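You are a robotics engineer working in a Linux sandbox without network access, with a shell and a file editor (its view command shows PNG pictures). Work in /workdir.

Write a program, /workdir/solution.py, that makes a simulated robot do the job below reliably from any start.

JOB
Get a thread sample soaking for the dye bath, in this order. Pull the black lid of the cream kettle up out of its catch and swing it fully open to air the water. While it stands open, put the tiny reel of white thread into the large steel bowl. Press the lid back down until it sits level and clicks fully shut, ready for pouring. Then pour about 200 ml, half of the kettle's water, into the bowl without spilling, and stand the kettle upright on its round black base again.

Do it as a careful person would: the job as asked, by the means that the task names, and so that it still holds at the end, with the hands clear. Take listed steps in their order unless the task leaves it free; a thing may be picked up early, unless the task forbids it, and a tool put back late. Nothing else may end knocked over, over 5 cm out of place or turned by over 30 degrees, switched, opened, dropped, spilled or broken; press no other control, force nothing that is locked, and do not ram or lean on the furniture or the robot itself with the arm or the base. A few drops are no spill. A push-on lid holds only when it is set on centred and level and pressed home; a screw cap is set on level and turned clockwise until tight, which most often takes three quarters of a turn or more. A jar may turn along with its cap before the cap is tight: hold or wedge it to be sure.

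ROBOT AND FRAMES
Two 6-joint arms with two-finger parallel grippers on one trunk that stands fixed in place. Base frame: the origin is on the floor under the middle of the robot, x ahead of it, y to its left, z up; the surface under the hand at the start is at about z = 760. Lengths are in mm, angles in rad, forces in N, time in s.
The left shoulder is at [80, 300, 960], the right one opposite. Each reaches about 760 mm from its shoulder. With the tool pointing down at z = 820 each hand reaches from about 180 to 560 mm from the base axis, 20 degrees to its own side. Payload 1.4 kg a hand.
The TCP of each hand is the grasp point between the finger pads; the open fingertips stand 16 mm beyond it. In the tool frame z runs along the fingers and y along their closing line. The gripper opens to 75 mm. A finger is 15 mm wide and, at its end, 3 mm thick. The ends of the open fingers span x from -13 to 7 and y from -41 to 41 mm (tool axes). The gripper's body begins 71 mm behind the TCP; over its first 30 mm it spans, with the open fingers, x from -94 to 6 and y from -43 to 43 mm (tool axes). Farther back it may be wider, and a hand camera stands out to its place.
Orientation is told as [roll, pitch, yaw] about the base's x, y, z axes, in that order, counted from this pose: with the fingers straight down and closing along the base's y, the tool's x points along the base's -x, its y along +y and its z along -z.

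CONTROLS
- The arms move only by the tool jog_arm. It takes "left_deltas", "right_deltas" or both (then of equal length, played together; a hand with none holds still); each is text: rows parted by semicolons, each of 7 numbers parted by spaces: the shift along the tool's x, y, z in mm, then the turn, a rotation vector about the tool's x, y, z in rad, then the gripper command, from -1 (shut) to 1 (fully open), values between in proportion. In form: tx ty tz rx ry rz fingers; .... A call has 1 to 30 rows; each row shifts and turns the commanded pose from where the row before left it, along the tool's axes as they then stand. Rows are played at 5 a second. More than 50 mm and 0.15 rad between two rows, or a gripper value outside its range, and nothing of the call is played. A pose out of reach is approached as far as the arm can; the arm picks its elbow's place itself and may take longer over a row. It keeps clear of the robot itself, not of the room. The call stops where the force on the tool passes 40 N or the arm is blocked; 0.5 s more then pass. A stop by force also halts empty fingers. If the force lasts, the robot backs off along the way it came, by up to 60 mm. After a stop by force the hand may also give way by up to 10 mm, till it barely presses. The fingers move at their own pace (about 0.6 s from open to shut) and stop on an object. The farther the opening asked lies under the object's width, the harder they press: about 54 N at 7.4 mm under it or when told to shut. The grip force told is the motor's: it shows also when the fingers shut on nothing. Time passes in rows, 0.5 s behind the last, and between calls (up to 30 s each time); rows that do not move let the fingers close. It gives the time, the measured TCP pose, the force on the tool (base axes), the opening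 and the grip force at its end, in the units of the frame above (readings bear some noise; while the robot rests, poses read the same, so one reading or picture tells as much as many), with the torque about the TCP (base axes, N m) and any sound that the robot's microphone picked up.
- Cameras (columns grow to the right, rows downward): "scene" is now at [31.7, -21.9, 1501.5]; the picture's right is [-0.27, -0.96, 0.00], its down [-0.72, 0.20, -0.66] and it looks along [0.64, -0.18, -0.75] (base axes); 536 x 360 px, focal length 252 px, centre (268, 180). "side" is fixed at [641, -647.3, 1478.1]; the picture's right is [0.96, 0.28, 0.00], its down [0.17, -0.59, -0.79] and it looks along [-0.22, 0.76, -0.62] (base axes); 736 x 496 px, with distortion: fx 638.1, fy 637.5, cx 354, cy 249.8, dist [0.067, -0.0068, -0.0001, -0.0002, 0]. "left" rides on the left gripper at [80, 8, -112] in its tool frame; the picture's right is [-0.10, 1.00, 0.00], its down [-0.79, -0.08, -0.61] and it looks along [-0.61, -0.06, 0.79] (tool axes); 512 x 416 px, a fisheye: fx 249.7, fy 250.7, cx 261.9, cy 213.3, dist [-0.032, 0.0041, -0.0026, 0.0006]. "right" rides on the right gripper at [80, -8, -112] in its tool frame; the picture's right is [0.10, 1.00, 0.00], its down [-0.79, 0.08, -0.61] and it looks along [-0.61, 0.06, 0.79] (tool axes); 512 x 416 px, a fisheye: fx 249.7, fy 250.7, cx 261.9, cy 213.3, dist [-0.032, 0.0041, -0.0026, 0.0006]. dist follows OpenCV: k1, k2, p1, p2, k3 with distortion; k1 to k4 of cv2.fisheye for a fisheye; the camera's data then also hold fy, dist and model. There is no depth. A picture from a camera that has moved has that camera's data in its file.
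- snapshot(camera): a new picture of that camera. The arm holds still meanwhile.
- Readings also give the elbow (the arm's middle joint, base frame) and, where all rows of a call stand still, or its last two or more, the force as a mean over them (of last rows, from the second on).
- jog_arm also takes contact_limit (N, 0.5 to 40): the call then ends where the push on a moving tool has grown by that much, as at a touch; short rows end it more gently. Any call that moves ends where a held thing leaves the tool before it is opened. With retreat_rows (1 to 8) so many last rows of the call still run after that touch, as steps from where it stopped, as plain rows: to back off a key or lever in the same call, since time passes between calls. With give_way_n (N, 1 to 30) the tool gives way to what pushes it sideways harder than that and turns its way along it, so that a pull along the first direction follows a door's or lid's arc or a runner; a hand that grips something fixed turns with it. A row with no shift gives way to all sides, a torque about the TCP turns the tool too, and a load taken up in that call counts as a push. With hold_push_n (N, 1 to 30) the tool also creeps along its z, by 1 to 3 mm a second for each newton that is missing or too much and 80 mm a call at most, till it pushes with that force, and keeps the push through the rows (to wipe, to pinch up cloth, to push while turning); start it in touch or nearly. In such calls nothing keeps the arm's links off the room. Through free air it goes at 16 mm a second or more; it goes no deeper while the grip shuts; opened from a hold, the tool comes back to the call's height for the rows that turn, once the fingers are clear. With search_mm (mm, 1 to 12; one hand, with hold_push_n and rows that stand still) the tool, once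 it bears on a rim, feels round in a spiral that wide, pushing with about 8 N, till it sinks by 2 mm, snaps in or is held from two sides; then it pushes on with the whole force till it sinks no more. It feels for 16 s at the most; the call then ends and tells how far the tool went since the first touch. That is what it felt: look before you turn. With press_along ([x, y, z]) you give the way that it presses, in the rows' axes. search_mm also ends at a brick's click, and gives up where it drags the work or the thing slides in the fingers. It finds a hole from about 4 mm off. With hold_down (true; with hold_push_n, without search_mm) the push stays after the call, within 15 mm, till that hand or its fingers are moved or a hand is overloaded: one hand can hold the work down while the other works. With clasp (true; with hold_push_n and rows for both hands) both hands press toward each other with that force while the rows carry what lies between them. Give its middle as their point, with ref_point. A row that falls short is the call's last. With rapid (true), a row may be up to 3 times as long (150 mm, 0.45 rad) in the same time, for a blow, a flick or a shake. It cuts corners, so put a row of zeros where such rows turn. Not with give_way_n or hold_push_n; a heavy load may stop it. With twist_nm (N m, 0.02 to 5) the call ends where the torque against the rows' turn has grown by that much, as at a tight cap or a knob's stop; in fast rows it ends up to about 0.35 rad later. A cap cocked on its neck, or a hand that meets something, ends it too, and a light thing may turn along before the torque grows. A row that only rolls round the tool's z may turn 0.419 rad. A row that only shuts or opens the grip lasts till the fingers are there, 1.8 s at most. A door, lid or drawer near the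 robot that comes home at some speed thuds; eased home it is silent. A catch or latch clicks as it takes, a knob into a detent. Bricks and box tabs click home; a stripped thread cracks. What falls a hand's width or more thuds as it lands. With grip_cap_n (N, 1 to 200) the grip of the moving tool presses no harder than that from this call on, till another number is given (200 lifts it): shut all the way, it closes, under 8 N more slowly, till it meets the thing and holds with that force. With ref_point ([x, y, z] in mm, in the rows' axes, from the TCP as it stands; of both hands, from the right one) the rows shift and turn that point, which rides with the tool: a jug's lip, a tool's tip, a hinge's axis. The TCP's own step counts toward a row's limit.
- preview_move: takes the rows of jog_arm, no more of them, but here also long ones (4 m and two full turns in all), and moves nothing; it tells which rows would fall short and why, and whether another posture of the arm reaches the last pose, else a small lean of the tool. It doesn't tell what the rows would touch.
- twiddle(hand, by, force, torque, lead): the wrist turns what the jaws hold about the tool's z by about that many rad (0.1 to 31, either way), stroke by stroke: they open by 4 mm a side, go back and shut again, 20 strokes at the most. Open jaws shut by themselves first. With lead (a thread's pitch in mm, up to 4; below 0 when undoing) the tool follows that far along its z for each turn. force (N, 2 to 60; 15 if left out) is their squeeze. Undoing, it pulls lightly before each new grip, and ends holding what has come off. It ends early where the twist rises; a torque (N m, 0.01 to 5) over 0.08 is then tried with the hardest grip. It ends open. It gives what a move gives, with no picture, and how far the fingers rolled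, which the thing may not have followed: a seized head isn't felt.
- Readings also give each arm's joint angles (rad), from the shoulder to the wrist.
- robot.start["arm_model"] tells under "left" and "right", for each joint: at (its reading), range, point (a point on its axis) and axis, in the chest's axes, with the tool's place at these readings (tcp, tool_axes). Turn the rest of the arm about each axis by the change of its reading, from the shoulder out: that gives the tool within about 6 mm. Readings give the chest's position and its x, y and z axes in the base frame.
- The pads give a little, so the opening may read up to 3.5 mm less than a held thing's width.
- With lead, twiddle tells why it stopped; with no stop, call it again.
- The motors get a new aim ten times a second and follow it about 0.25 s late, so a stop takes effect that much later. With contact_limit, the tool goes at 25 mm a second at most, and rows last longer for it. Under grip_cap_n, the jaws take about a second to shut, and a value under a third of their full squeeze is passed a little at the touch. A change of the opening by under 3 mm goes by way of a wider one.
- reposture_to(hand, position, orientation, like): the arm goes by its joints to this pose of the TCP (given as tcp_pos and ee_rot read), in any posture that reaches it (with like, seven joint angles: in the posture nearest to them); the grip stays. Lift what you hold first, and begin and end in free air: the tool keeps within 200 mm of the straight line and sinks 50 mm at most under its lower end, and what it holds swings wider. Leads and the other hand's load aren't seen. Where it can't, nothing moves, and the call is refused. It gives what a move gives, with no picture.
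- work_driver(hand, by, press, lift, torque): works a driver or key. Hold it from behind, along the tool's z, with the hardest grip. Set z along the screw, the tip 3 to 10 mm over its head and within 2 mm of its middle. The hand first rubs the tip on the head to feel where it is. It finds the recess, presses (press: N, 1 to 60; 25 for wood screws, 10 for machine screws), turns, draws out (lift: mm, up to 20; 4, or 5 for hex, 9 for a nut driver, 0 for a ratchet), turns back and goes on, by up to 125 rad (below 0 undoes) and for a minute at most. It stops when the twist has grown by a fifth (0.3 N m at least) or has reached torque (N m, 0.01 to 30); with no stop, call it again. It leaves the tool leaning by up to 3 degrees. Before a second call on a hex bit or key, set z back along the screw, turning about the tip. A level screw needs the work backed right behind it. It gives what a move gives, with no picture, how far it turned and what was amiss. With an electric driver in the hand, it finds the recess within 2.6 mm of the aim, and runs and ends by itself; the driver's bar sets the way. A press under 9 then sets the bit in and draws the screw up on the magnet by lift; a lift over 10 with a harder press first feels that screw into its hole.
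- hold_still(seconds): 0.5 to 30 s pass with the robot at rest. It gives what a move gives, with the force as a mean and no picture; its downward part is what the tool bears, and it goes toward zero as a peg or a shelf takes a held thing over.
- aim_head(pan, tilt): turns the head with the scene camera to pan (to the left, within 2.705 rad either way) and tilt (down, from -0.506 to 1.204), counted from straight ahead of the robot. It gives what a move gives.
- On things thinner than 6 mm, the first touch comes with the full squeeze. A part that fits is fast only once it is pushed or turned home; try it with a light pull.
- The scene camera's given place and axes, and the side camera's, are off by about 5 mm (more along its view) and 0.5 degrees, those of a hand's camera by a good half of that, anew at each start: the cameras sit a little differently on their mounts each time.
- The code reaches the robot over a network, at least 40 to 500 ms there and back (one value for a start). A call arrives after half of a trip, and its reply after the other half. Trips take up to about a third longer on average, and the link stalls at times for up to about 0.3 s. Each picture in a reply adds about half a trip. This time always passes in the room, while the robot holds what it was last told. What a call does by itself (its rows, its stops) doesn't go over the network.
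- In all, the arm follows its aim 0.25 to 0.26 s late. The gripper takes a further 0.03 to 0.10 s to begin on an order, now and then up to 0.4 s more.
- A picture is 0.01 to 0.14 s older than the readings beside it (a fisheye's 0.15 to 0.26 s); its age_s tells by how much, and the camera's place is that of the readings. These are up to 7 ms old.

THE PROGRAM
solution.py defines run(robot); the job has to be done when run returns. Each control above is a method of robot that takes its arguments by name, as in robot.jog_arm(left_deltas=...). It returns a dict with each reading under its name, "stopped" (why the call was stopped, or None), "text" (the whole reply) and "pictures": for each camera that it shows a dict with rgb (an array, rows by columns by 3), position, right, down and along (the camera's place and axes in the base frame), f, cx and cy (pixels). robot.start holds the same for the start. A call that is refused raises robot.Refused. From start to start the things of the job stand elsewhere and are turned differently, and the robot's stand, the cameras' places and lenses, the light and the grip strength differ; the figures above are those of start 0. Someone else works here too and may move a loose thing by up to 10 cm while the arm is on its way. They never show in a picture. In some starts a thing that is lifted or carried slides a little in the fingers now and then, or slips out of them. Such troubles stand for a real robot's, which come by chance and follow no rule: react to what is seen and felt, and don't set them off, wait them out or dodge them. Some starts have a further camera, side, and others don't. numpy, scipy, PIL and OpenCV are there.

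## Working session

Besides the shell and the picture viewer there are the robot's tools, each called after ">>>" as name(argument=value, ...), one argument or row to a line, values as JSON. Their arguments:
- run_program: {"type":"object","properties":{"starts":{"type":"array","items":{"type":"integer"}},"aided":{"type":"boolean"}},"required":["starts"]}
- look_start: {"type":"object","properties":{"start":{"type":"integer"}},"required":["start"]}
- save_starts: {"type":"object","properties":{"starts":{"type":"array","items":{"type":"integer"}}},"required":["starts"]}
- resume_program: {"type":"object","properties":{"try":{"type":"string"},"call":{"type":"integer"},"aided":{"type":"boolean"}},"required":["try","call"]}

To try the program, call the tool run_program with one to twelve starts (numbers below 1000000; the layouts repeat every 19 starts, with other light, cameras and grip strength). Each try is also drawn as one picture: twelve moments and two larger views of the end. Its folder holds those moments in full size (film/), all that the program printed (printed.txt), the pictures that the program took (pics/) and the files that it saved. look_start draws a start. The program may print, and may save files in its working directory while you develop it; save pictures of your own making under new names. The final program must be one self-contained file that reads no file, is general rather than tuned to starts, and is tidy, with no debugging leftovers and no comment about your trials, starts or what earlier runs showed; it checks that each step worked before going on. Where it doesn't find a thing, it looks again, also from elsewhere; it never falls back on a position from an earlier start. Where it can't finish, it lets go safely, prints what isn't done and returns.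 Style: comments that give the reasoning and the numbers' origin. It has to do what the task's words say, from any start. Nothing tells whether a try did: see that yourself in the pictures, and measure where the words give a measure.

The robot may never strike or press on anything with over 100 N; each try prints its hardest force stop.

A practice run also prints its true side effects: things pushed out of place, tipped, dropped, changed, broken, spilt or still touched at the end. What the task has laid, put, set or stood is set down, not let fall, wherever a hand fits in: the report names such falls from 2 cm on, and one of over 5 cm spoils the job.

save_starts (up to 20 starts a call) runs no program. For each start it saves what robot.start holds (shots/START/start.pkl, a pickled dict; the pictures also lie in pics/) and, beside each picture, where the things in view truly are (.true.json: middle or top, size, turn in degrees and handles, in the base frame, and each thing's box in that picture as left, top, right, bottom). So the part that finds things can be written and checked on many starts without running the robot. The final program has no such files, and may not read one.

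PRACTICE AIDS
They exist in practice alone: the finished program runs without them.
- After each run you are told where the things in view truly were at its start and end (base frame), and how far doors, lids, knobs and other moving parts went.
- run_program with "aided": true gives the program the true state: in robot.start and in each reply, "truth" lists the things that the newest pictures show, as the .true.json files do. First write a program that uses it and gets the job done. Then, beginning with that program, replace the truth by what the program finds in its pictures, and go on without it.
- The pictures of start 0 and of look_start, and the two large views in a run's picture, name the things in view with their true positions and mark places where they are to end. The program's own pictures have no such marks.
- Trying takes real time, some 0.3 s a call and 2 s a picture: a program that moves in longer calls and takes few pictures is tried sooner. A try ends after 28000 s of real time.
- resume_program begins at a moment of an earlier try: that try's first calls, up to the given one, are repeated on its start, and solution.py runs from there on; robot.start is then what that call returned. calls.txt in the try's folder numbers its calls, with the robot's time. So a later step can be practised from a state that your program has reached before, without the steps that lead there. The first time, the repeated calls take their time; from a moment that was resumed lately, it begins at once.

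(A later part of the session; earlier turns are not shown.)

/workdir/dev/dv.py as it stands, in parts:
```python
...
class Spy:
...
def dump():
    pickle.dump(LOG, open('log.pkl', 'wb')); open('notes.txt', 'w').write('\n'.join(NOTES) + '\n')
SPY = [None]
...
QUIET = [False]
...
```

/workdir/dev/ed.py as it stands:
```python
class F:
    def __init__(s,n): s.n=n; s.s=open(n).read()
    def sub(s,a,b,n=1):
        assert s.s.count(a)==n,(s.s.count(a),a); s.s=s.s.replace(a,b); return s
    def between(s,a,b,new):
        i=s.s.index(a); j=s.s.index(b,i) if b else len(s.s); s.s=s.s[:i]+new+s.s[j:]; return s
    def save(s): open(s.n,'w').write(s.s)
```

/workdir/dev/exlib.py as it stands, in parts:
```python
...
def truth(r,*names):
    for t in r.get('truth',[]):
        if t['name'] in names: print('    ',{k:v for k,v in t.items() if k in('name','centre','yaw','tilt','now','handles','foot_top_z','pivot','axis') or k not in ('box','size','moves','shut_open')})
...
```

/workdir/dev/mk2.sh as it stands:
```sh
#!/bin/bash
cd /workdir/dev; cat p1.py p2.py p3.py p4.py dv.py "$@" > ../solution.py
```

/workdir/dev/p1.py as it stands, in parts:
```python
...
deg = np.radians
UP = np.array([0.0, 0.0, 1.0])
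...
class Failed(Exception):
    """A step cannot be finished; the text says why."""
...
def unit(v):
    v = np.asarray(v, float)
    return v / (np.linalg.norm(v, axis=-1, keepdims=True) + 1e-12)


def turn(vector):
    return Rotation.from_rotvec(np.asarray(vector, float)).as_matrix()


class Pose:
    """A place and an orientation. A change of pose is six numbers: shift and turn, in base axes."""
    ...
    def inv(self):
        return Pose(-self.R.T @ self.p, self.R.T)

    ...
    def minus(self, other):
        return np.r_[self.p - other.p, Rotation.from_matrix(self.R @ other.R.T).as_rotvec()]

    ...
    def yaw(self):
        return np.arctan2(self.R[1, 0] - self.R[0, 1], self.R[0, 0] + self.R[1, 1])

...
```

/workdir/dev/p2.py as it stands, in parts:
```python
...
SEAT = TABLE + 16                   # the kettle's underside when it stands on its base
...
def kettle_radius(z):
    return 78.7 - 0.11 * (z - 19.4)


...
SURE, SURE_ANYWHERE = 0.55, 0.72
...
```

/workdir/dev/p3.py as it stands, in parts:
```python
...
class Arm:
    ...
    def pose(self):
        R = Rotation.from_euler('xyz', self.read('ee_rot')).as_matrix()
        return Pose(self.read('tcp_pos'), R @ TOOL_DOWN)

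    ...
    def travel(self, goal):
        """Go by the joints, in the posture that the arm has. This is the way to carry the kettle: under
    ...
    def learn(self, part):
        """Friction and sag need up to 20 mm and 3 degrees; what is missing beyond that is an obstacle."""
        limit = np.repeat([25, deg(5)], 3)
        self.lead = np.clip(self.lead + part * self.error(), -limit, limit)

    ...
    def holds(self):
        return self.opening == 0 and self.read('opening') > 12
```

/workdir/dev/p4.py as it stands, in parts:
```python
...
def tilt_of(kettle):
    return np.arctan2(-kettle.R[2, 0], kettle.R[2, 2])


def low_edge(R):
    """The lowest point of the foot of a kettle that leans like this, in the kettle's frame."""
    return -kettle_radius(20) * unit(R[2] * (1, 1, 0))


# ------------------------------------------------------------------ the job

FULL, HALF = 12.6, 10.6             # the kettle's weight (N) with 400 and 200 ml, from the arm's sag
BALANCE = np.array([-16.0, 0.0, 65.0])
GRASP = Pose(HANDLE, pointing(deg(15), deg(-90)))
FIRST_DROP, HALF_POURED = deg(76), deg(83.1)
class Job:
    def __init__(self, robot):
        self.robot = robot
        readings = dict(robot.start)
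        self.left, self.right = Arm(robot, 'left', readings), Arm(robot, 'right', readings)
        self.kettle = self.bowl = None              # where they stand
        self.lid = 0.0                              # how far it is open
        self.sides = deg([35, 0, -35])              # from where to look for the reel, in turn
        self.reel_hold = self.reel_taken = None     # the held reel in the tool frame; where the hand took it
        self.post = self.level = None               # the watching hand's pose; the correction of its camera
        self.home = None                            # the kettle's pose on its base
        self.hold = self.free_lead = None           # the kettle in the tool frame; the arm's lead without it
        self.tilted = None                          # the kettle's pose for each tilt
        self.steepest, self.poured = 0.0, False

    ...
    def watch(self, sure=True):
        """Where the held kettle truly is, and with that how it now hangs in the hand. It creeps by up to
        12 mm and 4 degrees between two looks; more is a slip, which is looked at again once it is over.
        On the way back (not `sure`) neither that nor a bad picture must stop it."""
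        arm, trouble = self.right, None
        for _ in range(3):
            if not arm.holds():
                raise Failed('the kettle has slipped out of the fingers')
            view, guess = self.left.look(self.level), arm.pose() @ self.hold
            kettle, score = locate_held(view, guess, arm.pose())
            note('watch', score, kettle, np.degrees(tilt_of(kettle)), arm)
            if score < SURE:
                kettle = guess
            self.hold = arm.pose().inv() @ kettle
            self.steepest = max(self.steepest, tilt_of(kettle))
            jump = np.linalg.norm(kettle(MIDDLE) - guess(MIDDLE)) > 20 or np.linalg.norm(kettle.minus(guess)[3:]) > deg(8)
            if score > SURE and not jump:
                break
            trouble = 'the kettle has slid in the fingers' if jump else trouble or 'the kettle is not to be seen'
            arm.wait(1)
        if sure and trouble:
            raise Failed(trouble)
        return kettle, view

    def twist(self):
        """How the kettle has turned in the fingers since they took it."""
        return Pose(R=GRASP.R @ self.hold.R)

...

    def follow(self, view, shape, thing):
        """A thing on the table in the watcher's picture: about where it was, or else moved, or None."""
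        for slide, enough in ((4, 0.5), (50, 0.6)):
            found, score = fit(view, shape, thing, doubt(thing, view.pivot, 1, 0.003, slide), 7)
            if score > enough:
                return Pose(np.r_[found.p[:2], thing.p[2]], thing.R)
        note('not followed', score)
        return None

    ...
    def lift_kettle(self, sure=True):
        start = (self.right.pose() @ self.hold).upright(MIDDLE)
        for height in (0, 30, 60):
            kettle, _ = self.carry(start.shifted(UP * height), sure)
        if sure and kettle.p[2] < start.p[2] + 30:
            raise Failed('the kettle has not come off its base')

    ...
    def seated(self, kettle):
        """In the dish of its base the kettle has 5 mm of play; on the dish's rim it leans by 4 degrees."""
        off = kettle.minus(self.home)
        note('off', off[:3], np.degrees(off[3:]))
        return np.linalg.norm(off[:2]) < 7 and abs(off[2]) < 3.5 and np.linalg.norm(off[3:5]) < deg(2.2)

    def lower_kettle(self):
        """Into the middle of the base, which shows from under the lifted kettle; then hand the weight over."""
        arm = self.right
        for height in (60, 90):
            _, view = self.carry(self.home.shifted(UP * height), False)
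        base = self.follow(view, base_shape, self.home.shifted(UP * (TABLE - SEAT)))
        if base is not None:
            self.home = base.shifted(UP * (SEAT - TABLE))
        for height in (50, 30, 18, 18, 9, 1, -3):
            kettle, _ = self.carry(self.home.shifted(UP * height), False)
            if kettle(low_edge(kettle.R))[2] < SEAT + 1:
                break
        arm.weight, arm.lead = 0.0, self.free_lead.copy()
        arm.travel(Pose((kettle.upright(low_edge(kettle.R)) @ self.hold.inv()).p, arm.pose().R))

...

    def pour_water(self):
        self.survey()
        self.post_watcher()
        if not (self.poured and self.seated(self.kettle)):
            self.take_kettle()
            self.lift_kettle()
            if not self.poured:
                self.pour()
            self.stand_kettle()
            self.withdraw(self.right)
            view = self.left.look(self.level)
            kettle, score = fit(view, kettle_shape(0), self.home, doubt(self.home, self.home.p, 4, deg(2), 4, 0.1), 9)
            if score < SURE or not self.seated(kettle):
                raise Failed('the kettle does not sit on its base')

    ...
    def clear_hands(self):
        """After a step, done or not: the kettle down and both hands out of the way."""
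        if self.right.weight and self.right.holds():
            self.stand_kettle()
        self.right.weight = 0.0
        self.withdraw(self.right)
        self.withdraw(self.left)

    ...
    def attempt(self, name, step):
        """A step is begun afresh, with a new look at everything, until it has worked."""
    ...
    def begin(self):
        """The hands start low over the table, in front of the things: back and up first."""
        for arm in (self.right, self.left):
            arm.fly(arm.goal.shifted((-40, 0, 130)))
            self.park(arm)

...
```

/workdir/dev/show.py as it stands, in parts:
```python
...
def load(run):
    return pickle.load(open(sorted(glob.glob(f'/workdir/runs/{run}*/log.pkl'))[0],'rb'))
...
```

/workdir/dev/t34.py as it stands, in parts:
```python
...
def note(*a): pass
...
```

```bash
cd /workdir/dev; grep -v -E 'fit #' ../runs/026_start1003/notes.txt | awk '{n=substr($1,2)+0} n>=92 && n<=150' | cut -c1-200; cat ../runs/026_start1003/printed.txt; python3 - <<'E'
import pickle,glob,numpy as np
for f in sorted(glob.glob('/workdir/runs/0[23][0-9]_*/log.pkl')):
    try: L=pickle.load(open(f,'rb'))
    except Exception as e: continue
    o=[(e['n'],e['read']['right_opening'],e['read']['right_grasp_force']) for e in L if e['camera']=='left' and e['read']['right_grasp_force']>5 and (e['read']['right_opening']>24.5 or e['read']['right_grasp_force']<40)]
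    k=sum(1 for e in L if e['camera']=='left' and e['read']['right_grasp_force']>5)
    print(f.split('/')[-2],k,o[:4], end=' | ')
E
```

```text
#93 t=183 watch 0.85 true [559.3 -90.5 776.1] tilt -0.05 lean -0.1 | fit-true [-2.4  0.6 -0.3] [-0.5  0.   0.1] | err [-0.8 -1.2 -0.7] [ 0.9 -0.  -0.9] op 21.8 lead [ 0.2 -2.1 -2.9] [-0.2  0.4  0.4]
#95 t=186 watch 0.84 true [560.6 -89.7 777. ] tilt -0.83 lean -0.0 | fit-true [-2.1  0.2 -0. ] [-0.8 -0.2  0.1] | err [-0.7 -1.7 -4.6] [-1.   0.9 -0.2] op 21.8 lead [-0.4 -2.9 -3.4] [ 0.4  0.3 -0.2]
#97 t=188 watch 0.86 true [549.4 -92.3 785.2] tilt -0.11 lean 2.9 | fit-true [-1.9 -0.  -0.3] [-0.6  0.   0.2] | err [ 7.3  4.8 19.2] [ 0.5 -2.6  0.2] op 21.8 lead [-0.9 -4.1 -6.7] [-0.3  0.9 -0.3]
#99 t=190 watch 0.61 true [ 582.5 -107.9  798.2] tilt 12.64 lean 6.7 | fit-true [-17.3   5.2  38.9] [ 6.  -5.3 13. ] | err [-10.6   0.8 -17.3] [-0.9  2.8  0.3] op 27.5 lead [ 4.2 -0.7  6.8] [ 0.1 -0.9
#99 t=190 plan 0.45 15.00 0.00
#101 t=193 watch 0.42 true [ 594.1 -115.6  806.6] tilt 16.46 lean 14.0 | fit-true [-99.7  31.3  28.5] [25.6  0.6 45.3] | err [-2.  -2.5 -1. ] [-3.6  0.5  0.4] op 22.8 lead [-3.2 -0.2 -5.3] [-0.6  1.1 
#101 t=193 TROUBLE pour and stand the kettle back the kettle is not to be seen in the hand
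#103 t=196 watch 0.43 true [ 601.  -106.4  801.4] tilt 10.54 lean 19.0 | fit-true [-91.9  17.6  31.9] [17.7 -6.8 49. ] | err [  0.7  -1.2 -21.5] [-1.   1.6 -0.4] op 22.8 lead [-4.6 -1.9 -6. ] [-3.1  1
#105 t=199 watch 0.36 true [ 598.9 -110.2  802.4] tilt 11.58 lean 19.0 | fit-true [-24.2 -18.5  67.2] [-11.4 -22.2  46.2] | err [ 4.5 -0.2  5.4] [-1.1  0.6 -0.5] op 22.8 lead [ -4.1  -2.8 -21.1] [-3.8
#107 t=202 watch 0.47 true [ 612.6 -108.8  795.9] tilt 10.24 lean 18.0 | fit-true [-89.1  21.4  31.3] [19.2 -7.  58. ] | err [ -5.8  -1.3 -26. ] [-1.5  3.3 -0.4] op 22.8 lead [ -0.9  -2.9 -17.3] [-4.6
#109 t=206 watch 0.45 true [ 623.6 -110.   790.8] tilt 7.94 lean 16.3 | fit-true [-94.1  17.2  35.4] [13.1 -5.4 59.2] | err [ -8.4  -1.4 -37.3] [-1.8  6.3 -0.2] op 22.8 lead [ -4.9  -3.8 -35.5] [-5.6 
#111 t=208 watch 0.81 true [ 630.4 -111.1  788.3] tilt 5.98 lean 15.6 | fit-true [-5.1  3.4 -0.4] [-0.4 -0.5  1.4] | err [ -8.4   0.1 -42.7] [-2.3  7.8  0.5] op 22.8 lead [-10.8  -4.8 -61.6] [-6.9  9.
#113 t=212 watch 0.84 true [603.8 -95.1 783.4] tilt -1.60 lean -2.8 | fit-true [-3.6  1.  -1.1] [-0.4  0.6  0.6] | err [-2.8 10.3 18.2] [ 6.3 -4.1  3.7] op 22.8 lead [-16.6  -4.7 -91.6] [-8.5 15.1 -0.
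#115 t=215 watch 0.81 true [594.  -96.2 781.3] tilt -0.23 lean -4.1 | fit-true [-2.9  0.  -0.8] [-0.7  0.4  0.3] | err [-12.1   6.5   3.1] [4.2 1.1 2. ] op 22.8 lead [-18.6   2.5 -78.8] [-4.1 12.2  2.
#117 t=218 watch 0.83 true [591.4 -96.1 781.9] tilt -0.97 lean -4.5 | fit-true [-2.5 -0.2 -1.2] [-0.7  0.4  0.2] | err [-12.2   6.9  -4.2] [ 2.9  2.3 -0.2] op 22.8 lead [-27.    7.1 -76.6] [-1.1 12.9 
#119 t=221 watch 0.85 true [548.1 -75.2 781.3] tilt -4.23 lean 0.5 | fit-true [-1.3 -0.9 -0.9] [-0.7  0.3  0.6] | err [ 7.7 -3.8 -1.3] [-0.9 -1.8 -5. ] op 22.4 lead [-35.6  11.9 -79.6] [ 0.9 14.5  3.4
#126 t=235 survey 0.71 0.85 <[552.5 -79.9 778.6] [ 0.1 -0.2 90.4]> <[561.2 169.  769.4] [ 0.1 -0.6 -0. ]>
#128 t=243 survey 0.72 0.85 <[551.4 -79.9 779.2] [ 0.1  0.  90.6]> <[560.7 168.7 770.2] [ 0.1 -0.6  0. ]>
#131 t=253 levelled 0.67 <[570.2 -91.3 776. ] [ 0.8  0.  91.7]> <[561.1 168.5 760. ] [-0.  -0.8  2.8]>
#145 t=272 watch 0.82 true [548.8 -76.3 780.1] tilt -3.26 lean 0.7 | fit-true [ 20.6 -15.1  -3.2] [-2.2 -0.9  0.1] | err [-0.1  0.1 -0.2] [0.2 0.  0.1] op 21.8 lead [-1.2  0.3  2.6] [ 0.1 -0.2  0.1]
#147 t=275 watch 0.82 true [549.8 -76.9 780. ] tilt -3.11 lean 0.6 | fit-true [ 20.1 -15.3  -3. ] [-2.5 -1.1  0.1] | err [ 0.6 -1.8 -3.8] [-1.5  1.2 -0. ] op 21.8 lead [-1.3  0.3  2.4] [ 0.2 -0.2  0.2
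#149 t=277 watch 0.81 true [545.4 -79.5 798.4] tilt -1.45 lean 2.2 | fit-true [ 20.7 -15.   -3.3] [-2.3 -0.9 -0.3] | err [3.7 3.8 7.4] [ 1.  -1.1  0.2] op 21.8 lead [-0.9 -0.9 -0.2] [-0.8  0.7  0.1]
pour and stand the kettle back: the kettle is not to be seen in the hand
done
020_start0 33 [] | 021_start1 32 [] | 021_start16 32 [] | 021_start17 58 [] | 021_start2 32 [] | 021_start3 0 [] | 021_start5 33 [] | 022_start3 0 [] | 022_start4 34 [] | 022_start6 0 [] | 022_start7 0 [] | 022_start8 0 [] | 022_start9 91 [] | 023_start3 34 [] | 023_start6 0 [] | 023_start7 34 [] | 023_start8 35 [] | 023_start9 35 [] | 024_start10 34 [] | 024_start11 34 [] | 024_start12 34 [] | 024_start13 35 [] | 024_start14 36 [] | 024_start6 35 [] | 025_start15 35 [] | 025_start18 34 [] | 025_start20 178 [] | 025_start21 34 [] | 025_start24 34 [] | 025_start35 34 [] | 025_start36 34 [] | 026_start1003 48 [(99, 27.5, 37.8)] | 026_start20 35 [] | 026_start2011 34 [] | 026_start3027 35 [] | 026_start34 35 [] | 026_start36 35 [] | 026_start39 34 [] | 026_start4040 34 [] | 027_start2011 0 [] | 028_start1003 34 [] | 028_start2011 35 [] | 030_start1003 4 [(1, 35.6, 35.1)] | 031_start1003 61 [(1, 35.6, 35.1)] | 032_start1003 82 [] | 033_start1003 13 [(1, 35.6, 35.1)] | 034_start1 11 [] | 034_start17 17 [(17, 24.8, 55.7), (25, 24.6, 55.6)] | 
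```

```bash
cd /workdir/dev; cat > /tmp/e.py <<'E'
import sys; sys.path.insert(0,'/workdir/dev')
from ed import F
f=F('/workdir/dev/p4.py')
f.sub('''    return -kettle_radius(20) * unit(R[2] * (1, 1, 0))
''','''    return -kettle_radius(20) * unit(R[2] * (1, 1, 0))


def on_edge(R):
    """A leaning kettle, with the low edge of its foot where that would be if it stood upright."""
    return Pose((Pose(R=R).upright().R - R) @ low_edge(R), R)
''')
f.between('    def twist(self):','    def follow(self','''    def swung(self):
        """Whether the kettle has turned in the fingers by more than creep and the hand's error explain."""
        return np.linalg.norm(Pose(R=GRASP.R @ self.hold.R).minus(Pose())) > deg(15)

    def hanging(self):
        """A kettle that has swung hangs like a pendulum, which no turn of the wrist will right. So the
        hand is kept level, and turned only as far as it takes to get at the handle again afterwards."""
        twist = Pose(R=GRASP.R @ self.hold.R)
        back = np.clip(-twist.yaw() - deg(15), 0, deg(50))
        return on_edge(turn(UP * back) @ twist.R) if self.swung() else Pose()

    def carry(self, kettle, sure=True):
        arm, self.aloft = self.right, True
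        arm.weight = np.interp(self.steepest, (FIRST_DROP, HALF_POURED), (FULL, HALF))
        arm.balance = self.hold(BALANCE)
        arm.learn(0.7)
        arm.travel(kettle @ self.hanging() @ self.hold.inv())
        return self.watch(sure)

''')
f.sub('''            if score > SURE and not jump:
                break
''','''            if score > SURE and not jump:
                break
''')
f.sub('''        if sure and trouble:
            raise Failed(trouble)
''','''        if sure and (trouble or self.swung()):
            raise Failed(trouble or 'the kettle has turned in the fingers')
''')
f.between('''        arm.weight, arm.lead = 0.0, self.free_lead.copy()
''','    def pour_water','''        rest, arm.lead = arm.pose(), self.free_lead.copy()
        if self.swung():                            # roll it upright about its edge, which bears half of it
            upright = self.hanging().upright()
            lean = self.hanging().minus(upright)[3:]
            arm.weight, arm.balance = arm.weight / 2, np.zeros(3)
            for part in (0.75, 0.5, 0.25, 0):
                rest = Pose((self.home @ on_edge(turn(part * lean) @ upright.R) @ self.hold.inv()).p, arm.goal.R)
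                arm.travel(rest)
        arm.weight = 0.0
        arm.travel(rest)

    def stand_kettle(self):
        """Right the kettle the way it came, and set it down until it sits. If it has swung it need only
        stand: it is then let go and taken anew."""
        for tilt in deg([76, 66, 54, 40, 25, 12]):
            if self.tilted and tilt < tilt_of(self.right.pose() @ GRASP.inv()) - deg(2):
                self.carry(self.tilted(tilt), False)
        for again in range(4):
            if again:
                self.lift_kettle(False)
            swung = self.swung()
            self.lower_kettle()
            kettle, _ = self.watch(False)
            self.aloft = kettle.lean() > deg(12) or kettle.p[2] > SEAT + 18
            if self.seated(kettle) or swung and not self.aloft:
                break
        if self.aloft:
            raise Failed('the kettle does not come to stand')

''')
f.sub('''        if self.right.weight and self.right.holds():
            self.stand_kettle()
        self.right.weight = 0.0
''','''        if self.aloft and self.right.holds():
            self.stand_kettle()
        self.aloft, self.right.weight = False, 0.0
''')
f.sub("self.steepest, self.poured = 0.0, False","self.steepest, self.poured, self.aloft = 0.0, False, False")
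f.save()
E
python3 /tmp/e.py; cat > e19.py <<'E'

CASES = {0: (2, 37, 3), 1: (2, 37, 5), 17: (3, 34, 4), 6: (6, 36, 4), 5: (9, 36, 4), 16: (4, 36, 4), 4: (14, 36, 4), 2: (7, 36, 4)}
def run(robot):
    SPY[0] = robot = Spy(robot)
    QUIET[0] = True
    try:
        job = Job(robot); job.begin()
        key = (robot.truth['kettle']['centre'][:2], robot.truth['dye bowl']['centre'][:2])
        which = {(580, 120): 0, (667, 194): 1, (520, 107): 17, (603, 82): 6, (514, 181): 5, (640, 106): 16, (593, 196): 4, (645, 112): 2}[tuple(int(v) for v in key[1])]
        at, wide, rows = CASES[which]
        n = [0]; travel = job.right.travel
        def trav(goal):
            travel(goal); n[0] += 1
            if n[0] == at + 1:
                r = robot.jog_arm(right_deltas=';'.join([f'0 0 0 0 0 0 {wide / 37.5 - 1:.3f}'] * rows + ['0 0 0 0 0 0 -1']))
                job.right.readings.update(r); note('LOOSE', r['stopped'], job.right)
        job.right.travel = trav
        print(job.attempt('pour', job.pour_water))
    finally:
        dump()
E
./mk2.sh e19.py
```

```text
(no output)
```

>>> run_program(
  starts=[0],
  aided=true,
)

```text
start 0: the program ran to its end; ended at 186 s after 119 calls; force stops 0; side effects: none; picture: runs/035_start0/film.png
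truly, at the start (base frame, mm): kettle lid middle [561.0, -143.0, 975.0], turned to -0.0 degrees (shut 0.0, open 82.0); thread spool middle [393.0, 220.0, 781.0], turned -48.0 degrees; dye bowl middle [580.0, 120.0, 822.0], turned -90.0 degrees; kettle middle [560.0, -171.0, 874.0], turned -90.0 degrees; kettle switch middle [463.0, -195.0, 798.0], turned to 0.0 degrees (shut 0.0, open 14.0); kettle plug middle [540.0, -380.0, 781.0], turned -90.0 degrees; kettle base cord middle [569.0, -268.0, 769.0]; kettle base middle [560.0, -140.0, 771.0], turned -90.0 degrees; ball winder core middle [740.0, -180.0, 807.0], turned -90.0 degrees; ball winder core middle [800.0, -260.0, 807.0], turned -90.0 degrees; ball winder crank middle [660.0, -620.0, 823.0], turned to 0.0 degrees (shut 0.0, open 360.0); taut yarn hank middle [676.0, 600.0, 813.0], turned -90.0 degrees
truly, at the end (base frame, mm): kettle lid middle [562.0, -144.0, 975.0], turned to -0.0 degrees (shut 0.0, open 82.0); thread spool middle [393.0, 220.0, 781.0], turned -48.0 degrees; dye bowl middle [580.0, 120.0, 822.0], turned -90.0 degrees; kettle middle [562.0, -172.0, 874.0], turned -90.0 degrees; kettle plug middle [540.0, -380.0, 781.0], turned -90.0 degrees; kettle switch middle [465.0, -197.0, 798.0], turned to 0.0 degrees (shut 0.0, open 14.0); kettle base cord middle [569.0, -268.0, 769.0]; ball winder crank middle [660.0, -620.0, 823.0], turned to 0.0 degrees (shut 0.0, open 360.0); taut yarn hank middle [676.0, 600.0, 813.0], turned -90.0 degrees
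truly, parts that move: kettle lid turns from 0 (shut) to 82 (open) degrees: -0 at the start, -0 to -0 on the way, -0 at the end; kettle switch turns from 0 (shut) to 14 (open) degrees: 0 at the start, 0 to 0 on the way, 0 at the end; ball winder crank turns from 0 (shut) to 360 (open) degrees: 0 at the start, 0 to 0 on the way, 0 at the end; ball winder chuck turns from 0 (shut) to 360 (open) degrees: 0 at the start, 0 to 0 on the way, 0 at the end; spool winder run key slides from 0 (shut) to 2 (open) mm: -0 at the start, -0 to -0 on the way, -0 at the end
pour: the kettle has slipped out of the fingers
True
```

```bash
cd /workdir/dev; grep -v -E 'fit #' ../runs/035_start0/notes.txt | cut -c1-250 | sed -n 3,14p
```

```text
#18 t=32 watch 0.87 true [ 559.6 -139.8  776.1] tilt 0.02 lean -0.1 | fit-true [-2.6 12.5  0.9] [-0.4  0.3 -0. ] | err [-0.4 -0.4 -0.5] [ 0.8  0.  -0.2] op 21.6 lead [ 2.5 -1.5 -1.4] [-0.3 -0.1 -0.2]
#20 t=35 watch 0.87 true [ 560.8 -137.3  778.4] tilt -1.18 lean -0.2 | fit-true [-1.8 12.   1. ] [-0.7 -0.1 -0. ] | err [-2.5 -2.3 -5.3] [-1.4  1.   0. ] op 21.6 lead [ 2.2 -1.7 -1.7] [ 0.2 -0.1 -0.3]
#22 t=37 watch 0.89 true [ 551.5 -138.3  789.2] tilt -0.96 lean 2.1 | fit-true [-1.2 11.7  0.6] [-0.5 -0.1 -0.2] | err [ 4.4  0.4 16.8] [-0.3 -1.9 -0.1] op 21.6 lead [ 0.4 -3.3 -5.5] [-0.7  0.6 -0.3]
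#24 t=42 LOOSE None [right [ 601.7 -253.3 1054.5] err [ -30.9  -12.3 -129.6] [-9.2 22.9 -1.2] lag [-1.  -0.5  7.8] [ 0.5 -1.1  0.2] F [ 2.1  1.1 -1.9] op 0.2]
#24 t=42 TROUBLE pour the kettle has slipped out of the fingers
#30 t=53 survey 0.87 0.90 <[ 584.1 -135.4  780.2] [ -0.2   0.2 141.2]> <[581.7 129.1 763.2] [ 0.  -0.2 -0.1]>
#32 t=62 levelled 0.85 <[ 581.2 -133.6  780.5] [ -1.3   2.  139.5]> <[581.6 127.3 760.3] [-0.5 -0.2  0. ]>
#46 t=82 watch 0.79 true [ 584.8 -147.5  780.6] tilt 2.56 lean -1.3 | fit-true [-2.7 13.2  1.3] [-0.1  0.4 -1.5] | err [-0.4 -0.8 -0.1] [ 0.6  0.3 -0.5] op 21.5 lead [ 1.2 -0.3 -1.9] [-0.4  0.2  0.1]
#48 t=84 watch 0.82 true [ 574.4 -142.8  784.7] tilt -1.36 lean -0.1 | fit-true [-1.6 11.6  1.4] [-1.  -0.1 -1.8] | err [ 4.  -0.8 -4.6] [-1.  -1.4  0.1] op 21.7 lead [ 0.9 -0.9 -2. ] [ 0.1  0.5 -0.2]
#50 t=86 watch 0.82 true [ 574.  -143.6  792.4] tilt -2.45 lean 1.0 | fit-true [-1.5 11.8  1. ] [-0.9 -0.2 -1.8] | err [ 3.  -0.9 21.2] [-0.  -2.4  0.2] op 21.7 lead [ 3.7 -1.5 -5.2] [-0.7 -0.5 -0.2]
#52 t=88 watch 0.77 true [ 583.4 -144.8  831.6] tilt -0.85 lean -0.1 | fit-true [-2.  12.6  0.6] [-0.6 -0.1 -2. ] | err [-4.1  0.8  9.4] [ 0.3 -0.4  0.4] op 21.7 lead [ 5.7 -2.1  9.7] [-0.7 -2.2 -0.1]
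#52 t=88 plan 0.45 15.00 0.00
```

```bash
cd /workdir/dev; sed -i 's/^CASES = .*/CASES = {1: (2, 30, 2), 17: (3, 30, 1), 6: (5, 28, 2), 5: (9, 30, 2), 16: (4, 25, 2), 4: (14, 30, 2), 2: (7, 28, 1)}/' e19.py; ./mk2.sh e19.py
```

```text
(no output)
```

>>> run_program(
  starts=[1,17,16],
  aided=true,
)

```text
start 1: the program ran to its end; ended at 262 s after 135 calls; force stops 0; side effects: none; picture: runs/036_start1/film.png
truly, at the start (base frame, mm): kettle lid middle [611.0, -93.0, 975.0], turned to -0.0 degrees (shut 0.0, open 82.0); thread spool middle [449.0, 92.0, 781.0], turned 157.0 degrees; dye bowl middle [667.0, 194.0, 822.0], turned 6.0 degrees; kettle middle [610.0, -121.0, 874.0], turned -90.0 degrees; kettle switch middle [513.0, -145.0, 798.0], turned to 0.0 degrees (shut 0.0, open 14.0); kettle plug middle [590.0, -330.0, 781.0], turned -90.0 degrees; kettle base cord middle [619.0, -218.0, 769.0]; kettle base middle [610.0, -90.0, 771.0], turned -90.0 degrees; ball winder crank middle [710.0, -570.0, 823.0], turned to 0.0 degrees (shut 0.0, open 360.0); ball winder core middle [790.0, -130.0, 807.0], turned -90.0 degrees
truly, at the end (base frame, mm): kettle lid middle [737.0, -181.0, 970.0], turned to -0.0 degrees (shut 0.0, open 82.0); thread spool middle [449.0, 92.0, 781.0], turned 157.0 degrees; dye bowl middle [667.0, 194.0, 822.0], turned 6.0 degrees; kettle middle [727.0, -181.0, 866.0], turned -49.0 degrees; kettle base top [610.0, -90.0, 777.0], turned 0.0 degrees; kettle plug middle [590.0, -330.0, 781.0], turned -90.0 degrees; kettle switch middle [650.0, -248.0, 793.0], turned to -0.0 degrees (shut 0.0, open 14.0); ball winder crank middle [710.0, -570.0, 823.0], turned to 0.0 degrees (shut 0.0, open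 360.0); kettle base cord middle [619.0, -218.0, 769.0]
truly, parts that move: kettle lid turns from 0 (shut) to 82 (open) degrees: -0 at the start, -0 to -0 on the way, -0 at the end; kettle switch turns from 0 (shut) to 14 (open) degrees: 0 at the start, 0 to 0 on the way, -0 at the end; ball winder crank turns from 0 (shut) to 360 (open) degrees: 0 at the start, 0 to 0 on the way, 0 at the end; ball winder chuck turns from 0 (shut) to 360 (open) degrees: 0 at the start, 0 to 0 on the way, 0 at the end
pour: the kettle has slid in the fingers
clear the hands: stopped (right hand): the held thing left the tool; the commanded pose is now the measured one
pour: the thing is not where it was
pour: the thing is not where it was
pour: the kettle or the bowl is not to be seen
pour: the kettle or the bowl is not to be seen
pour: the thing is not where it was
False

start 17: the program ran to its end; ended at 212 s after 139 calls; force stops 0; side effects: none; picture: runs/036_start17/film.png
truly, at the start (base frame, mm): kettle lid middle [511.0, -143.0, 975.0], turned to -0.0 degrees (shut 0.0, open 82.0); thread spool middle [352.0, 285.0, 781.0], turned -145.0 degrees; dye bowl middle [520.0, 107.0, 822.0], turned -84.0 degrees; kettle middle [510.0, -171.0, 874.0], turned -90.0 degrees; kettle switch middle [413.0, -195.0, 798.0], turned to 0.0 degrees (shut 0.0, open 14.0); kettle plug middle [490.0, -380.0, 781.0], turned -90.0 degrees; kettle base cord middle [519.0, -268.0, 769.0]; kettle base middle [510.0, -140.0, 771.0], turned -90.0 degrees; ball winder core middle [690.0, -180.0, 807.0], turned -90.0 degrees; ball winder core middle [750.0, -260.0, 807.0], turned -90.0 degrees; taut yarn hank middle [626.0, 600.0, 813.0], turned -90.0 degrees;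 ball winder crank middle [610.0, -620.0, 823.0], turned to 0.0 degrees (shut 0.0, open 360.0); empty spool middle [750.0, -40.0, 811.0], turned -90.0 degrees; ball winder chuck middle [760.0, -548.0, 811.0], turned to 0.0 degrees (shut 0.0, open 360.0)
truly, at the end (base frame, mm): kettle lid middle [516.0, -144.0, 975.0], turned to -0.0 degrees (shut 0.0, open 82.0); thread spool middle [352.0, 285.0, 781.0], turned -145.0 degrees; dye bowl middle [520.0, 107.0, 822.0], turned -84.0 degrees; kettle middle [516.0, -172.0, 874.0], turned -88.0 degrees; kettle plug middle [490.0, -380.0, 781.0], turned -90.0 degrees; kettle switch middle [420.0, -199.0, 798.0], turned to 0.0 degrees (shut 0.0, open 14.0); kettle base cord middle [519.0, -268.0, 769.0]; ball winder crank middle [610.0, -620.0, 823.0], turned to 0.0 degrees (shut 0.0, open 360.0); taut yarn hank middle [626.0, 600.0, 813.0], turned -90.0 degrees; kettle base middle [510.0, -140.0, 771.0], turned -90.0 degrees
truly, parts that move: kettle lid turns from 0 (shut) to 82 (open) degrees: -0 at the start, -0 to -0 on the way, -0 at the end; kettle switch turns from 0 (shut) to 14 (open) degrees: 0 at the start, 0 to 0 on the way, 0 at the end; ball winder crank turns from 0 (shut) to 360 (open) degrees: 0 at the start, 0 to 0 on the way, 0 at the end; ball winder chuck turns from 0 (shut) to 360 (open) degrees: 0 at the start, 0 to 0 on the way, 0 at the end; spool winder run key slides from 0 (shut) to 2 (open) mm: -0 at the start, -0 to -0 on the way, -0 at the end
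pour: the kettle has slid in the fingers
True

start 16: the program ran to its end; ended at 117 s after 91 calls; force stops 0; side effects: none; picture: runs/036_start16/film.png
truly, at the start (base frame, mm): kettle lid middle [611.0, -143.0, 975.0], turned to -0.0 degrees (shut 0.0, open 82.0); thread spool middle [399.0, 265.0, 781.0], turned -158.0 degrees; dye bowl middle [640.0, 106.0, 822.0], turned 4.0 degrees; kettle middle [610.0, -171.0, 874.0], turned -90.0 degrees; kettle switch middle [513.0, -195.0, 798.0], turned to 0.0 degrees (shut 0.0, open 14.0); kettle plug middle [590.0, -380.0, 781.0], turned -90.0 degrees; kettle base cord middle [619.0, -268.0, 769.0]; kettle base middle [610.0, -140.0, 771.0], turned -90.0 degrees; ball winder core middle [790.0, -180.0, 807.0], turned -90.0 degrees; ball winder crank middle [710.0, -620.0, 823.0], turned to 0.0 degrees (shut 0.0, open 360.0)
truly, at the end (base frame, mm): kettle lid middle [610.0, -143.0, 975.0], turned to -0.0 degrees (shut 0.0, open 82.0); thread spool middle [399.0, 265.0, 781.0], turned -158.0 degrees; dye bowl middle [640.0, 106.0, 822.0], turned 4.0 degrees; kettle middle [609.0, -171.0, 874.0], turned -90.0 degrees; kettle plug middle [590.0, -380.0, 781.0], turned -90.0 degrees; kettle switch middle [513.0, -195.0, 798.0], turned to 0.0 degrees (shut 0.0, open 14.0); kettle base cord middle [619.0, -268.0, 769.0]
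truly, parts that move: kettle lid turns from 0 (shut) to 82 (open) degrees: -0 at the start, -0 to -0 on the way, -0 at the end; kettle switch turns from 0 (shut) to 14 (open) degrees: 0 at the start, 0 to 0 on the way, 0 at the end; ball winder crank turns from 0 (shut) to 360 (open) degrees: 0 at the start, 0 to 0 on the way, 0 at the end; ball winder chuck turns from 0 (shut) to 360 (open) degrees: 0 at the start, 0 to 0 on the way, 0 at the end; spool winder run key slides from 0 (shut) to 2 (open) mm: -0 at the start, -0 to -0 on the way, -0 at the end
True
```

```bash
cd /workdir/dev; grep -v -E 'fit #' ../runs/036_start1/notes.txt | cut -c1-200 | sed -n 5,24p; echo; grep -v -E 'fit #' ../runs/036_start17/notes.txt | cut -c1-200 | sed -n 8,28p; grep -A2 LOOSE ../runs/036_start16/notes.txt | cut -c1-200
```

```text
#26 t=35 watch 0.87 true [601.9 -92.  792. ] tilt -0.46 lean 1.8 | fit-true [-7.8  1.5 -0.4] [-0.6  0.2 -0.1] | err [ 4.3  1.3 12.9] [ 0.3 -1.7 -0.1] op 23.2 lead [-2.  -2.4 -3.2] [-0.2  0.9 -0. ]
   !! 28 38.1 stopped in row 3 (right hand): the arm was blocked; the commanded pose is now the measured one ['stops so far: 1', 'stopped in row 3 (right hand): the arm was blocked; the commanded pose
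#28 t=38 LOOSE stopped in row 3 (right hand): the arm was blocked; the commanded pose is now the measured one [right [ 608.  -215.5  932.6] err [ 1.  -0.8  4.4] [-0.4 -0.8 -0. ] lag [ 22.8  11.4 157.8
#29 t=38 watch 0.90 true [615.7 -90.6 780.1] tilt -1.41 lean 3.1 | fit-true [-6.9  1.6  0.6] [-0.9 -0.2  0.2] | err [ 1.  -0.8  4.4] [-0.4 -0.8 -0. ] op 23.2 lead [ 1.1 -1.5  5.8] [ 0.  -0.3 -0.1]
#31 t=41 watch 0.91 true [616.2 -90.7 780.1] tilt -1.37 lean 3.0 | fit-true [-8.1  2.9  0.2] [-0.2  0.3  0.3] | err [ 1.  -0.5  4.7] [-0.4 -0.8 -0.1] op 22.8 lead [ 1.1 -1.5  5.8] [ 0.  -0.3 -0.1]
#31 t=41 TROUBLE pour the kettle has slid in the fingers
#33 t=43 watch 0.89 true [ 610.4 -107.4  837.2] tilt 3.99 lean 2.6 | fit-true [-7.1  2.2 -2.1] [-0.8 -0.   0.1] | err [ -9.7   3.  -16.7] [-0.9  2.8  0.5] op 23.9 lead [ 1.7 -1.8  9.1] [-0.3 -0.8 -0.2
#35 t=45 watch 0.90 true [ 607.9 -107.1  835.4] tilt 3.98 lean 3.0 | fit-true [-7.3  2.5 -0.6] [-0.6  0.2 -0.2] | err [ -8.7   2.2 -14.5] [-0.7  2.3  0.4] op 23.9 lead [ 1.7 -1.8  9.1] [-0.3 -0.8 -0.2
#37 t=47 watch 0.90 true [600.  -97.3 855.6] tilt 0.69 lean 2.0 | fit-true [-7.3  2.2 -2.7] [-0.8  0.1 -0.2] | err [3.1 1.6 7.3] [ 1.  -1.7 -0. ] op 23.9 lead [-4.4 -0.3 -1. ] [-0.8  0.8  0.1]
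#39 t=49 watch 0.89 true [604.3 -95.8 841.6] tilt 0.66 lean 0.9 | fit-true [-2.6  4.8  2.1] [ 0.2 -0.9 -0.9] | err [  0.6   1.1 -14.2] [0.1 1.1 0.2] op 24.1 lead [-2.2  0.8  4.1] [-0.1 -0.4  0.1]
#41 t=51 watch 0.91 true [596.9 -97.  800.4] tilt 1.23 lean 2.4 | fit-true [-4.3  4.1  1.9] [ 0.  -0.5 -0.8] | err [3.  1.1 0.9] [ 0.2 -0.5 -0.1] op 24.8 lead [-1.8  1.6 -5.8] [-0.   0.4  0.2]
#43 t=53 watch 0.93 true [608.3 -94.  792.1] tilt 0.47 lean 0.7 | fit-true [-7.   2.   0.5] [-0.5  0.2  0. ] | err [-1.3  0.1 -1. ] [ 0.3 -0.   0.2] op 24.4 lead [ 0.3  2.3 -5.2] [0.1 0.  0.2]
#45 t=55 watch 0.92 true [611.3 -92.7 792. ] tilt 0.37 lean -0.2 | fit-true [-7.6  2.8  0.2] [-0.4  0.2  0.2] | err [-0.7 -0.2  0.4] [0.5 0.  0.1] op 24.4 lead [-0.6  2.4 -5.8] [ 0.3 -0.   0.3]
#47 t=56 watch 0.93 true [608.8 -90.6 785.8] tilt -0.43 lean 0.3 | fit-true [-6.7  2.2  0.3] [-0.5  0.1  0. ] | err [-0.3  0.  -0.6] [-0.1  0.1  0.3] op 24.8 lead [-1.   2.3 -5.6] [0.7 0.  0.4]
#49 t=58 watch 0.91 true [618.2 -81.4 792.4] tilt -1.29 lean 11.5 | fit-true [-7.3  1.7 -0. ] [-0.5  0.1  0.2] | err [ 6.1 -4.   2.4] [-0.3  0.1 -0.8] op 24.8 lead [-1.2  2.3 -6. ] [0.6 0.1 0.6]
#51 t=60 watch 0.91 true [617.6 -82.3 789.7] tilt -4.70 lean 9.6 | fit-true [-8.7  2.3 -0.3] [-0.4  0.7 -0. ] | err [ 5.1  6.9 12.7] [ 3.7 -2.9 -0.3] op 22.7 lead [ 0.1 -1.2  2.1] [-0.  -0.   0.3]
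#53 t=62 watch 0.91 true [617.3 -82.1 789.5] tilt -4.84 lean 9.6 | fit-true [-7.7  1.9 -0.2] [-0.5  0.3 -0.2] | err [ 5.2  6.9 12.9] [ 3.7 -2.9 -0.3] op 22.7 lead [ 0.1 -1.2  2.1] [-0.  -0.   0.3]
#53 t=62 off [ 6.8  8.  13.3] [ 4.  10.1  2.8]
#55 t=64 watch 0.92 true [636.5 -89.  799.2] tilt 0.73 lean 1.2 | fit-true [-6.2  2.7  1.1] [-0.5 -0.3 -0.2] | err [ -8.4  -3.6 -20.3] [-2.8  3.   0.8] op 23.2 lead [ 3.8  3.6 11.1] [ 2.6 -2.   0.1]
#57 t=66 watch 0.91 true [627.  -89.7 798.7] tilt -0.39 lean 2.2 | fit-true [-7.6  2.3 -0.2] [-0.6  0.1  0.2] | err [ 0.7  0.2 16.3] [ 0.2 -1.5 -0.2] op 23.2 lead [-2.1  1.1 -3.1] [0.6 0.1 0.7]

   !! 25 42.6 stopped in row 2 (right hand): the arm was blocked; the commanded pose is now the measured one ['stops so far: 1', 'stopped in row 2 (right hand): the arm was blocked; the commanded pose
#25 t=43 LOOSE stopped in row 2 (right hand): the arm was blocked; the commanded pose is now the measured one [right [ 511.3 -263.6  940.4] err [12.3  3.5 25.7] [ 0.8 -6.6 -0.1] lag [ 38.8  16.  156.1
#26 t=43 watch 0.76 true [ 515.8 -165.8  787.7] tilt 9.00 lean 1.9 | fit-true [-14.7   8.2   1.4] [-0.9 -0.  -0.8] | err [12.3  3.5 25.7] [ 0.8 -6.6 -0.1] op 23.4 lead [ 2.6 -1.3 10.3] [-0.7 -1.5  0.2
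#28 t=46 watch 0.77 true [ 515.8 -165.9  787.5] tilt 8.97 lean 2.0 | fit-true [-14.2   8.4   1. ] [-0.6  0.  -0.7] | err [12.4  3.5 26.6] [ 0.5 -6.8  0. ] op 23.4 lead [ 2.6 -1.3 10.3] [-0.7 -1.5  0.2
#28 t=46 TROUBLE pour the kettle has slid in the fingers
#30 t=48 watch 0.75 true [ 516.  -133.5  824.1] tilt 1.13 lean 2.2 | fit-true [-12.8   7.5   0.2] [-1.  -0.7 -0.8] | err [-10.6  -5.4   6.1] [-0.7  0.5 -0.8] op 22.7 lead [11.3  1.2 25. ] [-0.4 -5.   
#32 t=51 watch 0.81 true [ 510.4 -144.7  865.4] tilt 1.05 lean 1.8 | fit-true [-5.9  9.8  0.6] [-0.3 -1.8 -1.3] | err [-8.3  0.8 -6.9] [0.7 2.1 0.3] op 22.8 lead [ 3.9 -2.6 25. ] [-0.8 -4.7 -0.4]
#34 t=54 watch 0.83 true [ 497.8 -141.7  841.8] tilt -0.43 lean 2.1 | fit-true [-11.2   8.3   0.1] [-0.8 -0.6 -0.6] | err [ -1.6  -1.9 -16.3] [-0.5  1.8 -0.7] op 23.0 lead [-2.  -2.  20.2] [-0.3 -3.2 
#36 t=56 watch 0.83 true [ 503.4 -149.1  810.7] tilt -0.06 lean 1.2 | fit-true [-13.    8.7  -0. ] [-0.7  0.1 -0.4] | err [ 2.1  4.8 -5.1] [0.6 0.3 0.5] op 23.1 lead [-3.1 -3.4  8.7] [-0.7 -1.9 -0.7]
#38 t=58 watch 0.81 true [ 508.3 -142.6  795.1] tilt -0.04 lean 0.3 | fit-true [-13.6   8.8   0.7] [-0.7  0.  -0.2] | err [ 0.2  0.2 -1.8] [0.4 0.3 0.1] op 23.1 lead [-1.6  0.   5.1] [-0.3 -1.7 -0.3]
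#40 t=60 watch 0.81 true [ 509.2 -140.2  794.4] tilt -0.71 lean -0.0 | fit-true [-12.6   8.    0.7] [-0.9 -0.2 -0.6] | err [ 0.5 -0.7 -1. ] [-0.   0.1 -0.1] op 23.1 lead [-1.5  0.2  3.9] [ 0.  -1.5 -0
#42 t=62 watch 0.81 true [ 510.1 -141.8  782.5] tilt -0.55 lean 0.4 | fit-true [-14.6   9.5   1.3] [-0.7  0.  -0.7] | err [-0.   0.3  1.3] [ 0.3 -0.2  0.2] op 23.1 lead [-1.1 -0.3  3.2] [ 0.  -1.4 -0.
#44 t=64 watch 0.82 true [ 511.2 -139.1  776.8] tilt -0.74 lean 0.1 | fit-true [-14.    8.7   1.1] [-0.6  0.  -0.6] | err [ 0.3 -0.4 -0.9] [-0.1  0.2  0.4] op 23.1 lead [-1.1 -0.1  4.1] [ 0.2 -1.6 -0.
#46 t=67 watch 0.84 true [ 512.2 -138.7  777.2] tilt -0.86 lean -0.3 | fit-true [-14.2   9.    0.6] [-0.2  0.4 -0.4] | err [-1.5 -0.7 -4.4] [-0.3  0.5 -0. ] op 23.1 lead [-0.9 -0.4  3.4] [ 0.2 -1.4  0
#48 t=69 watch 0.83 true [ 510.6 -138.8  776.5] tilt -0.40 lean -0.1 | fit-true [-14.1   9.3   0.3] [-0.2  0.6 -0.4] | err [0.1 0.3 4.2] [ 2.1 -0.6 -0.9] op 22.8 lead [ 0.6 -0.6 -2.1] [-0.2  0.4  0. ]
#48 t=69 off [-0.6  2.6  0.8] [0.2 0.5 1.9]
#54 t=82 survey 0.93 0.90 <[ 501.8 -129.4  779.1] [ 0.3  0.1 92.6]> <[512.6 111.8 760.7] [ 0.1 -0.1 -0.1]>
#56 t=90 levelled 0.81 <[ 496.9 -130.7  776.4] [ 0.2  0.5 92.1]> <[511.8 109.9 760.5] [-0.7 -0.3  0.1]>
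#66 t=105 watch 0.80 true [ 510.2 -139.9  776. ] tilt 0.05 lean -0.1 | fit-true [-14.3   8.4   0.8] [-0.4  0.2 -0.7] | err [-0.3 -0.6 -0.7] [ 0.7  0.1 -0.6] op 22.2 lead [ 0.7 -1.  -2.5] [-0.1  0.5  0
#68 t=107 watch 0.79 true [ 510.3 -137.3  777.7] tilt -1.32 lean 0.2 | fit-true [-14.    7.9   1. ] [-0.7 -0.  -0.7] | err [-1.2 -1.6 -4. ] [-1.4  0.4  0.2] op 22.2 lead [ 0.5 -1.4 -2.9] [ 0.4  0.6 -0
#70 t=110 watch 0.79 true [ 498.3 -140.2  786.8] tilt -1.09 lean 3.3 | fit-true [-14.3   8.8   1.4] [-0.8 -0.2 -0.3] | err [ 7.4  1.9 19.9] [-0.3 -3.3  0.5] op 22.2 lead [-0.3 -2.5 -5.8] [-0.6  0.9 -0
#29 t=42 LOOSE stopped in row 3 (right hand): the arm was blocked; the commanded pose is now the measured one [right [ 612.3 -242.6  966.1] err [17.4  3.2 50.5] [  3.9 -11.1  -0.7] lag [ 26.9  12.4 20
#30 t=42 watch 0.80 true [ 575.2 -185.4  811.9] tilt 27.36 lean 10.4 | fit-true [3.6 3.2 5.2] [-2.5 -1.5  0.4] | err [17.4  3.2 50.5] [  3.9 -11.1  -0.7] op 20.7 lead [ 0.3  2.8 15. ] [-0.2 -1.5  0.4]
#32 t=44 watch 0.79 true [ 655.8 -152.9  920.2] tilt 33.88 lean -5.5 | fit-true [-4.8  3.1 -1.3] [-1.2 -0.1  1.5] | err [-21.3  -7.2 -41.4] [-3.3  7.7  0.3] op 21.0 lead [12.4  5.1 25. ] [ 2.5 -5.  -0
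```

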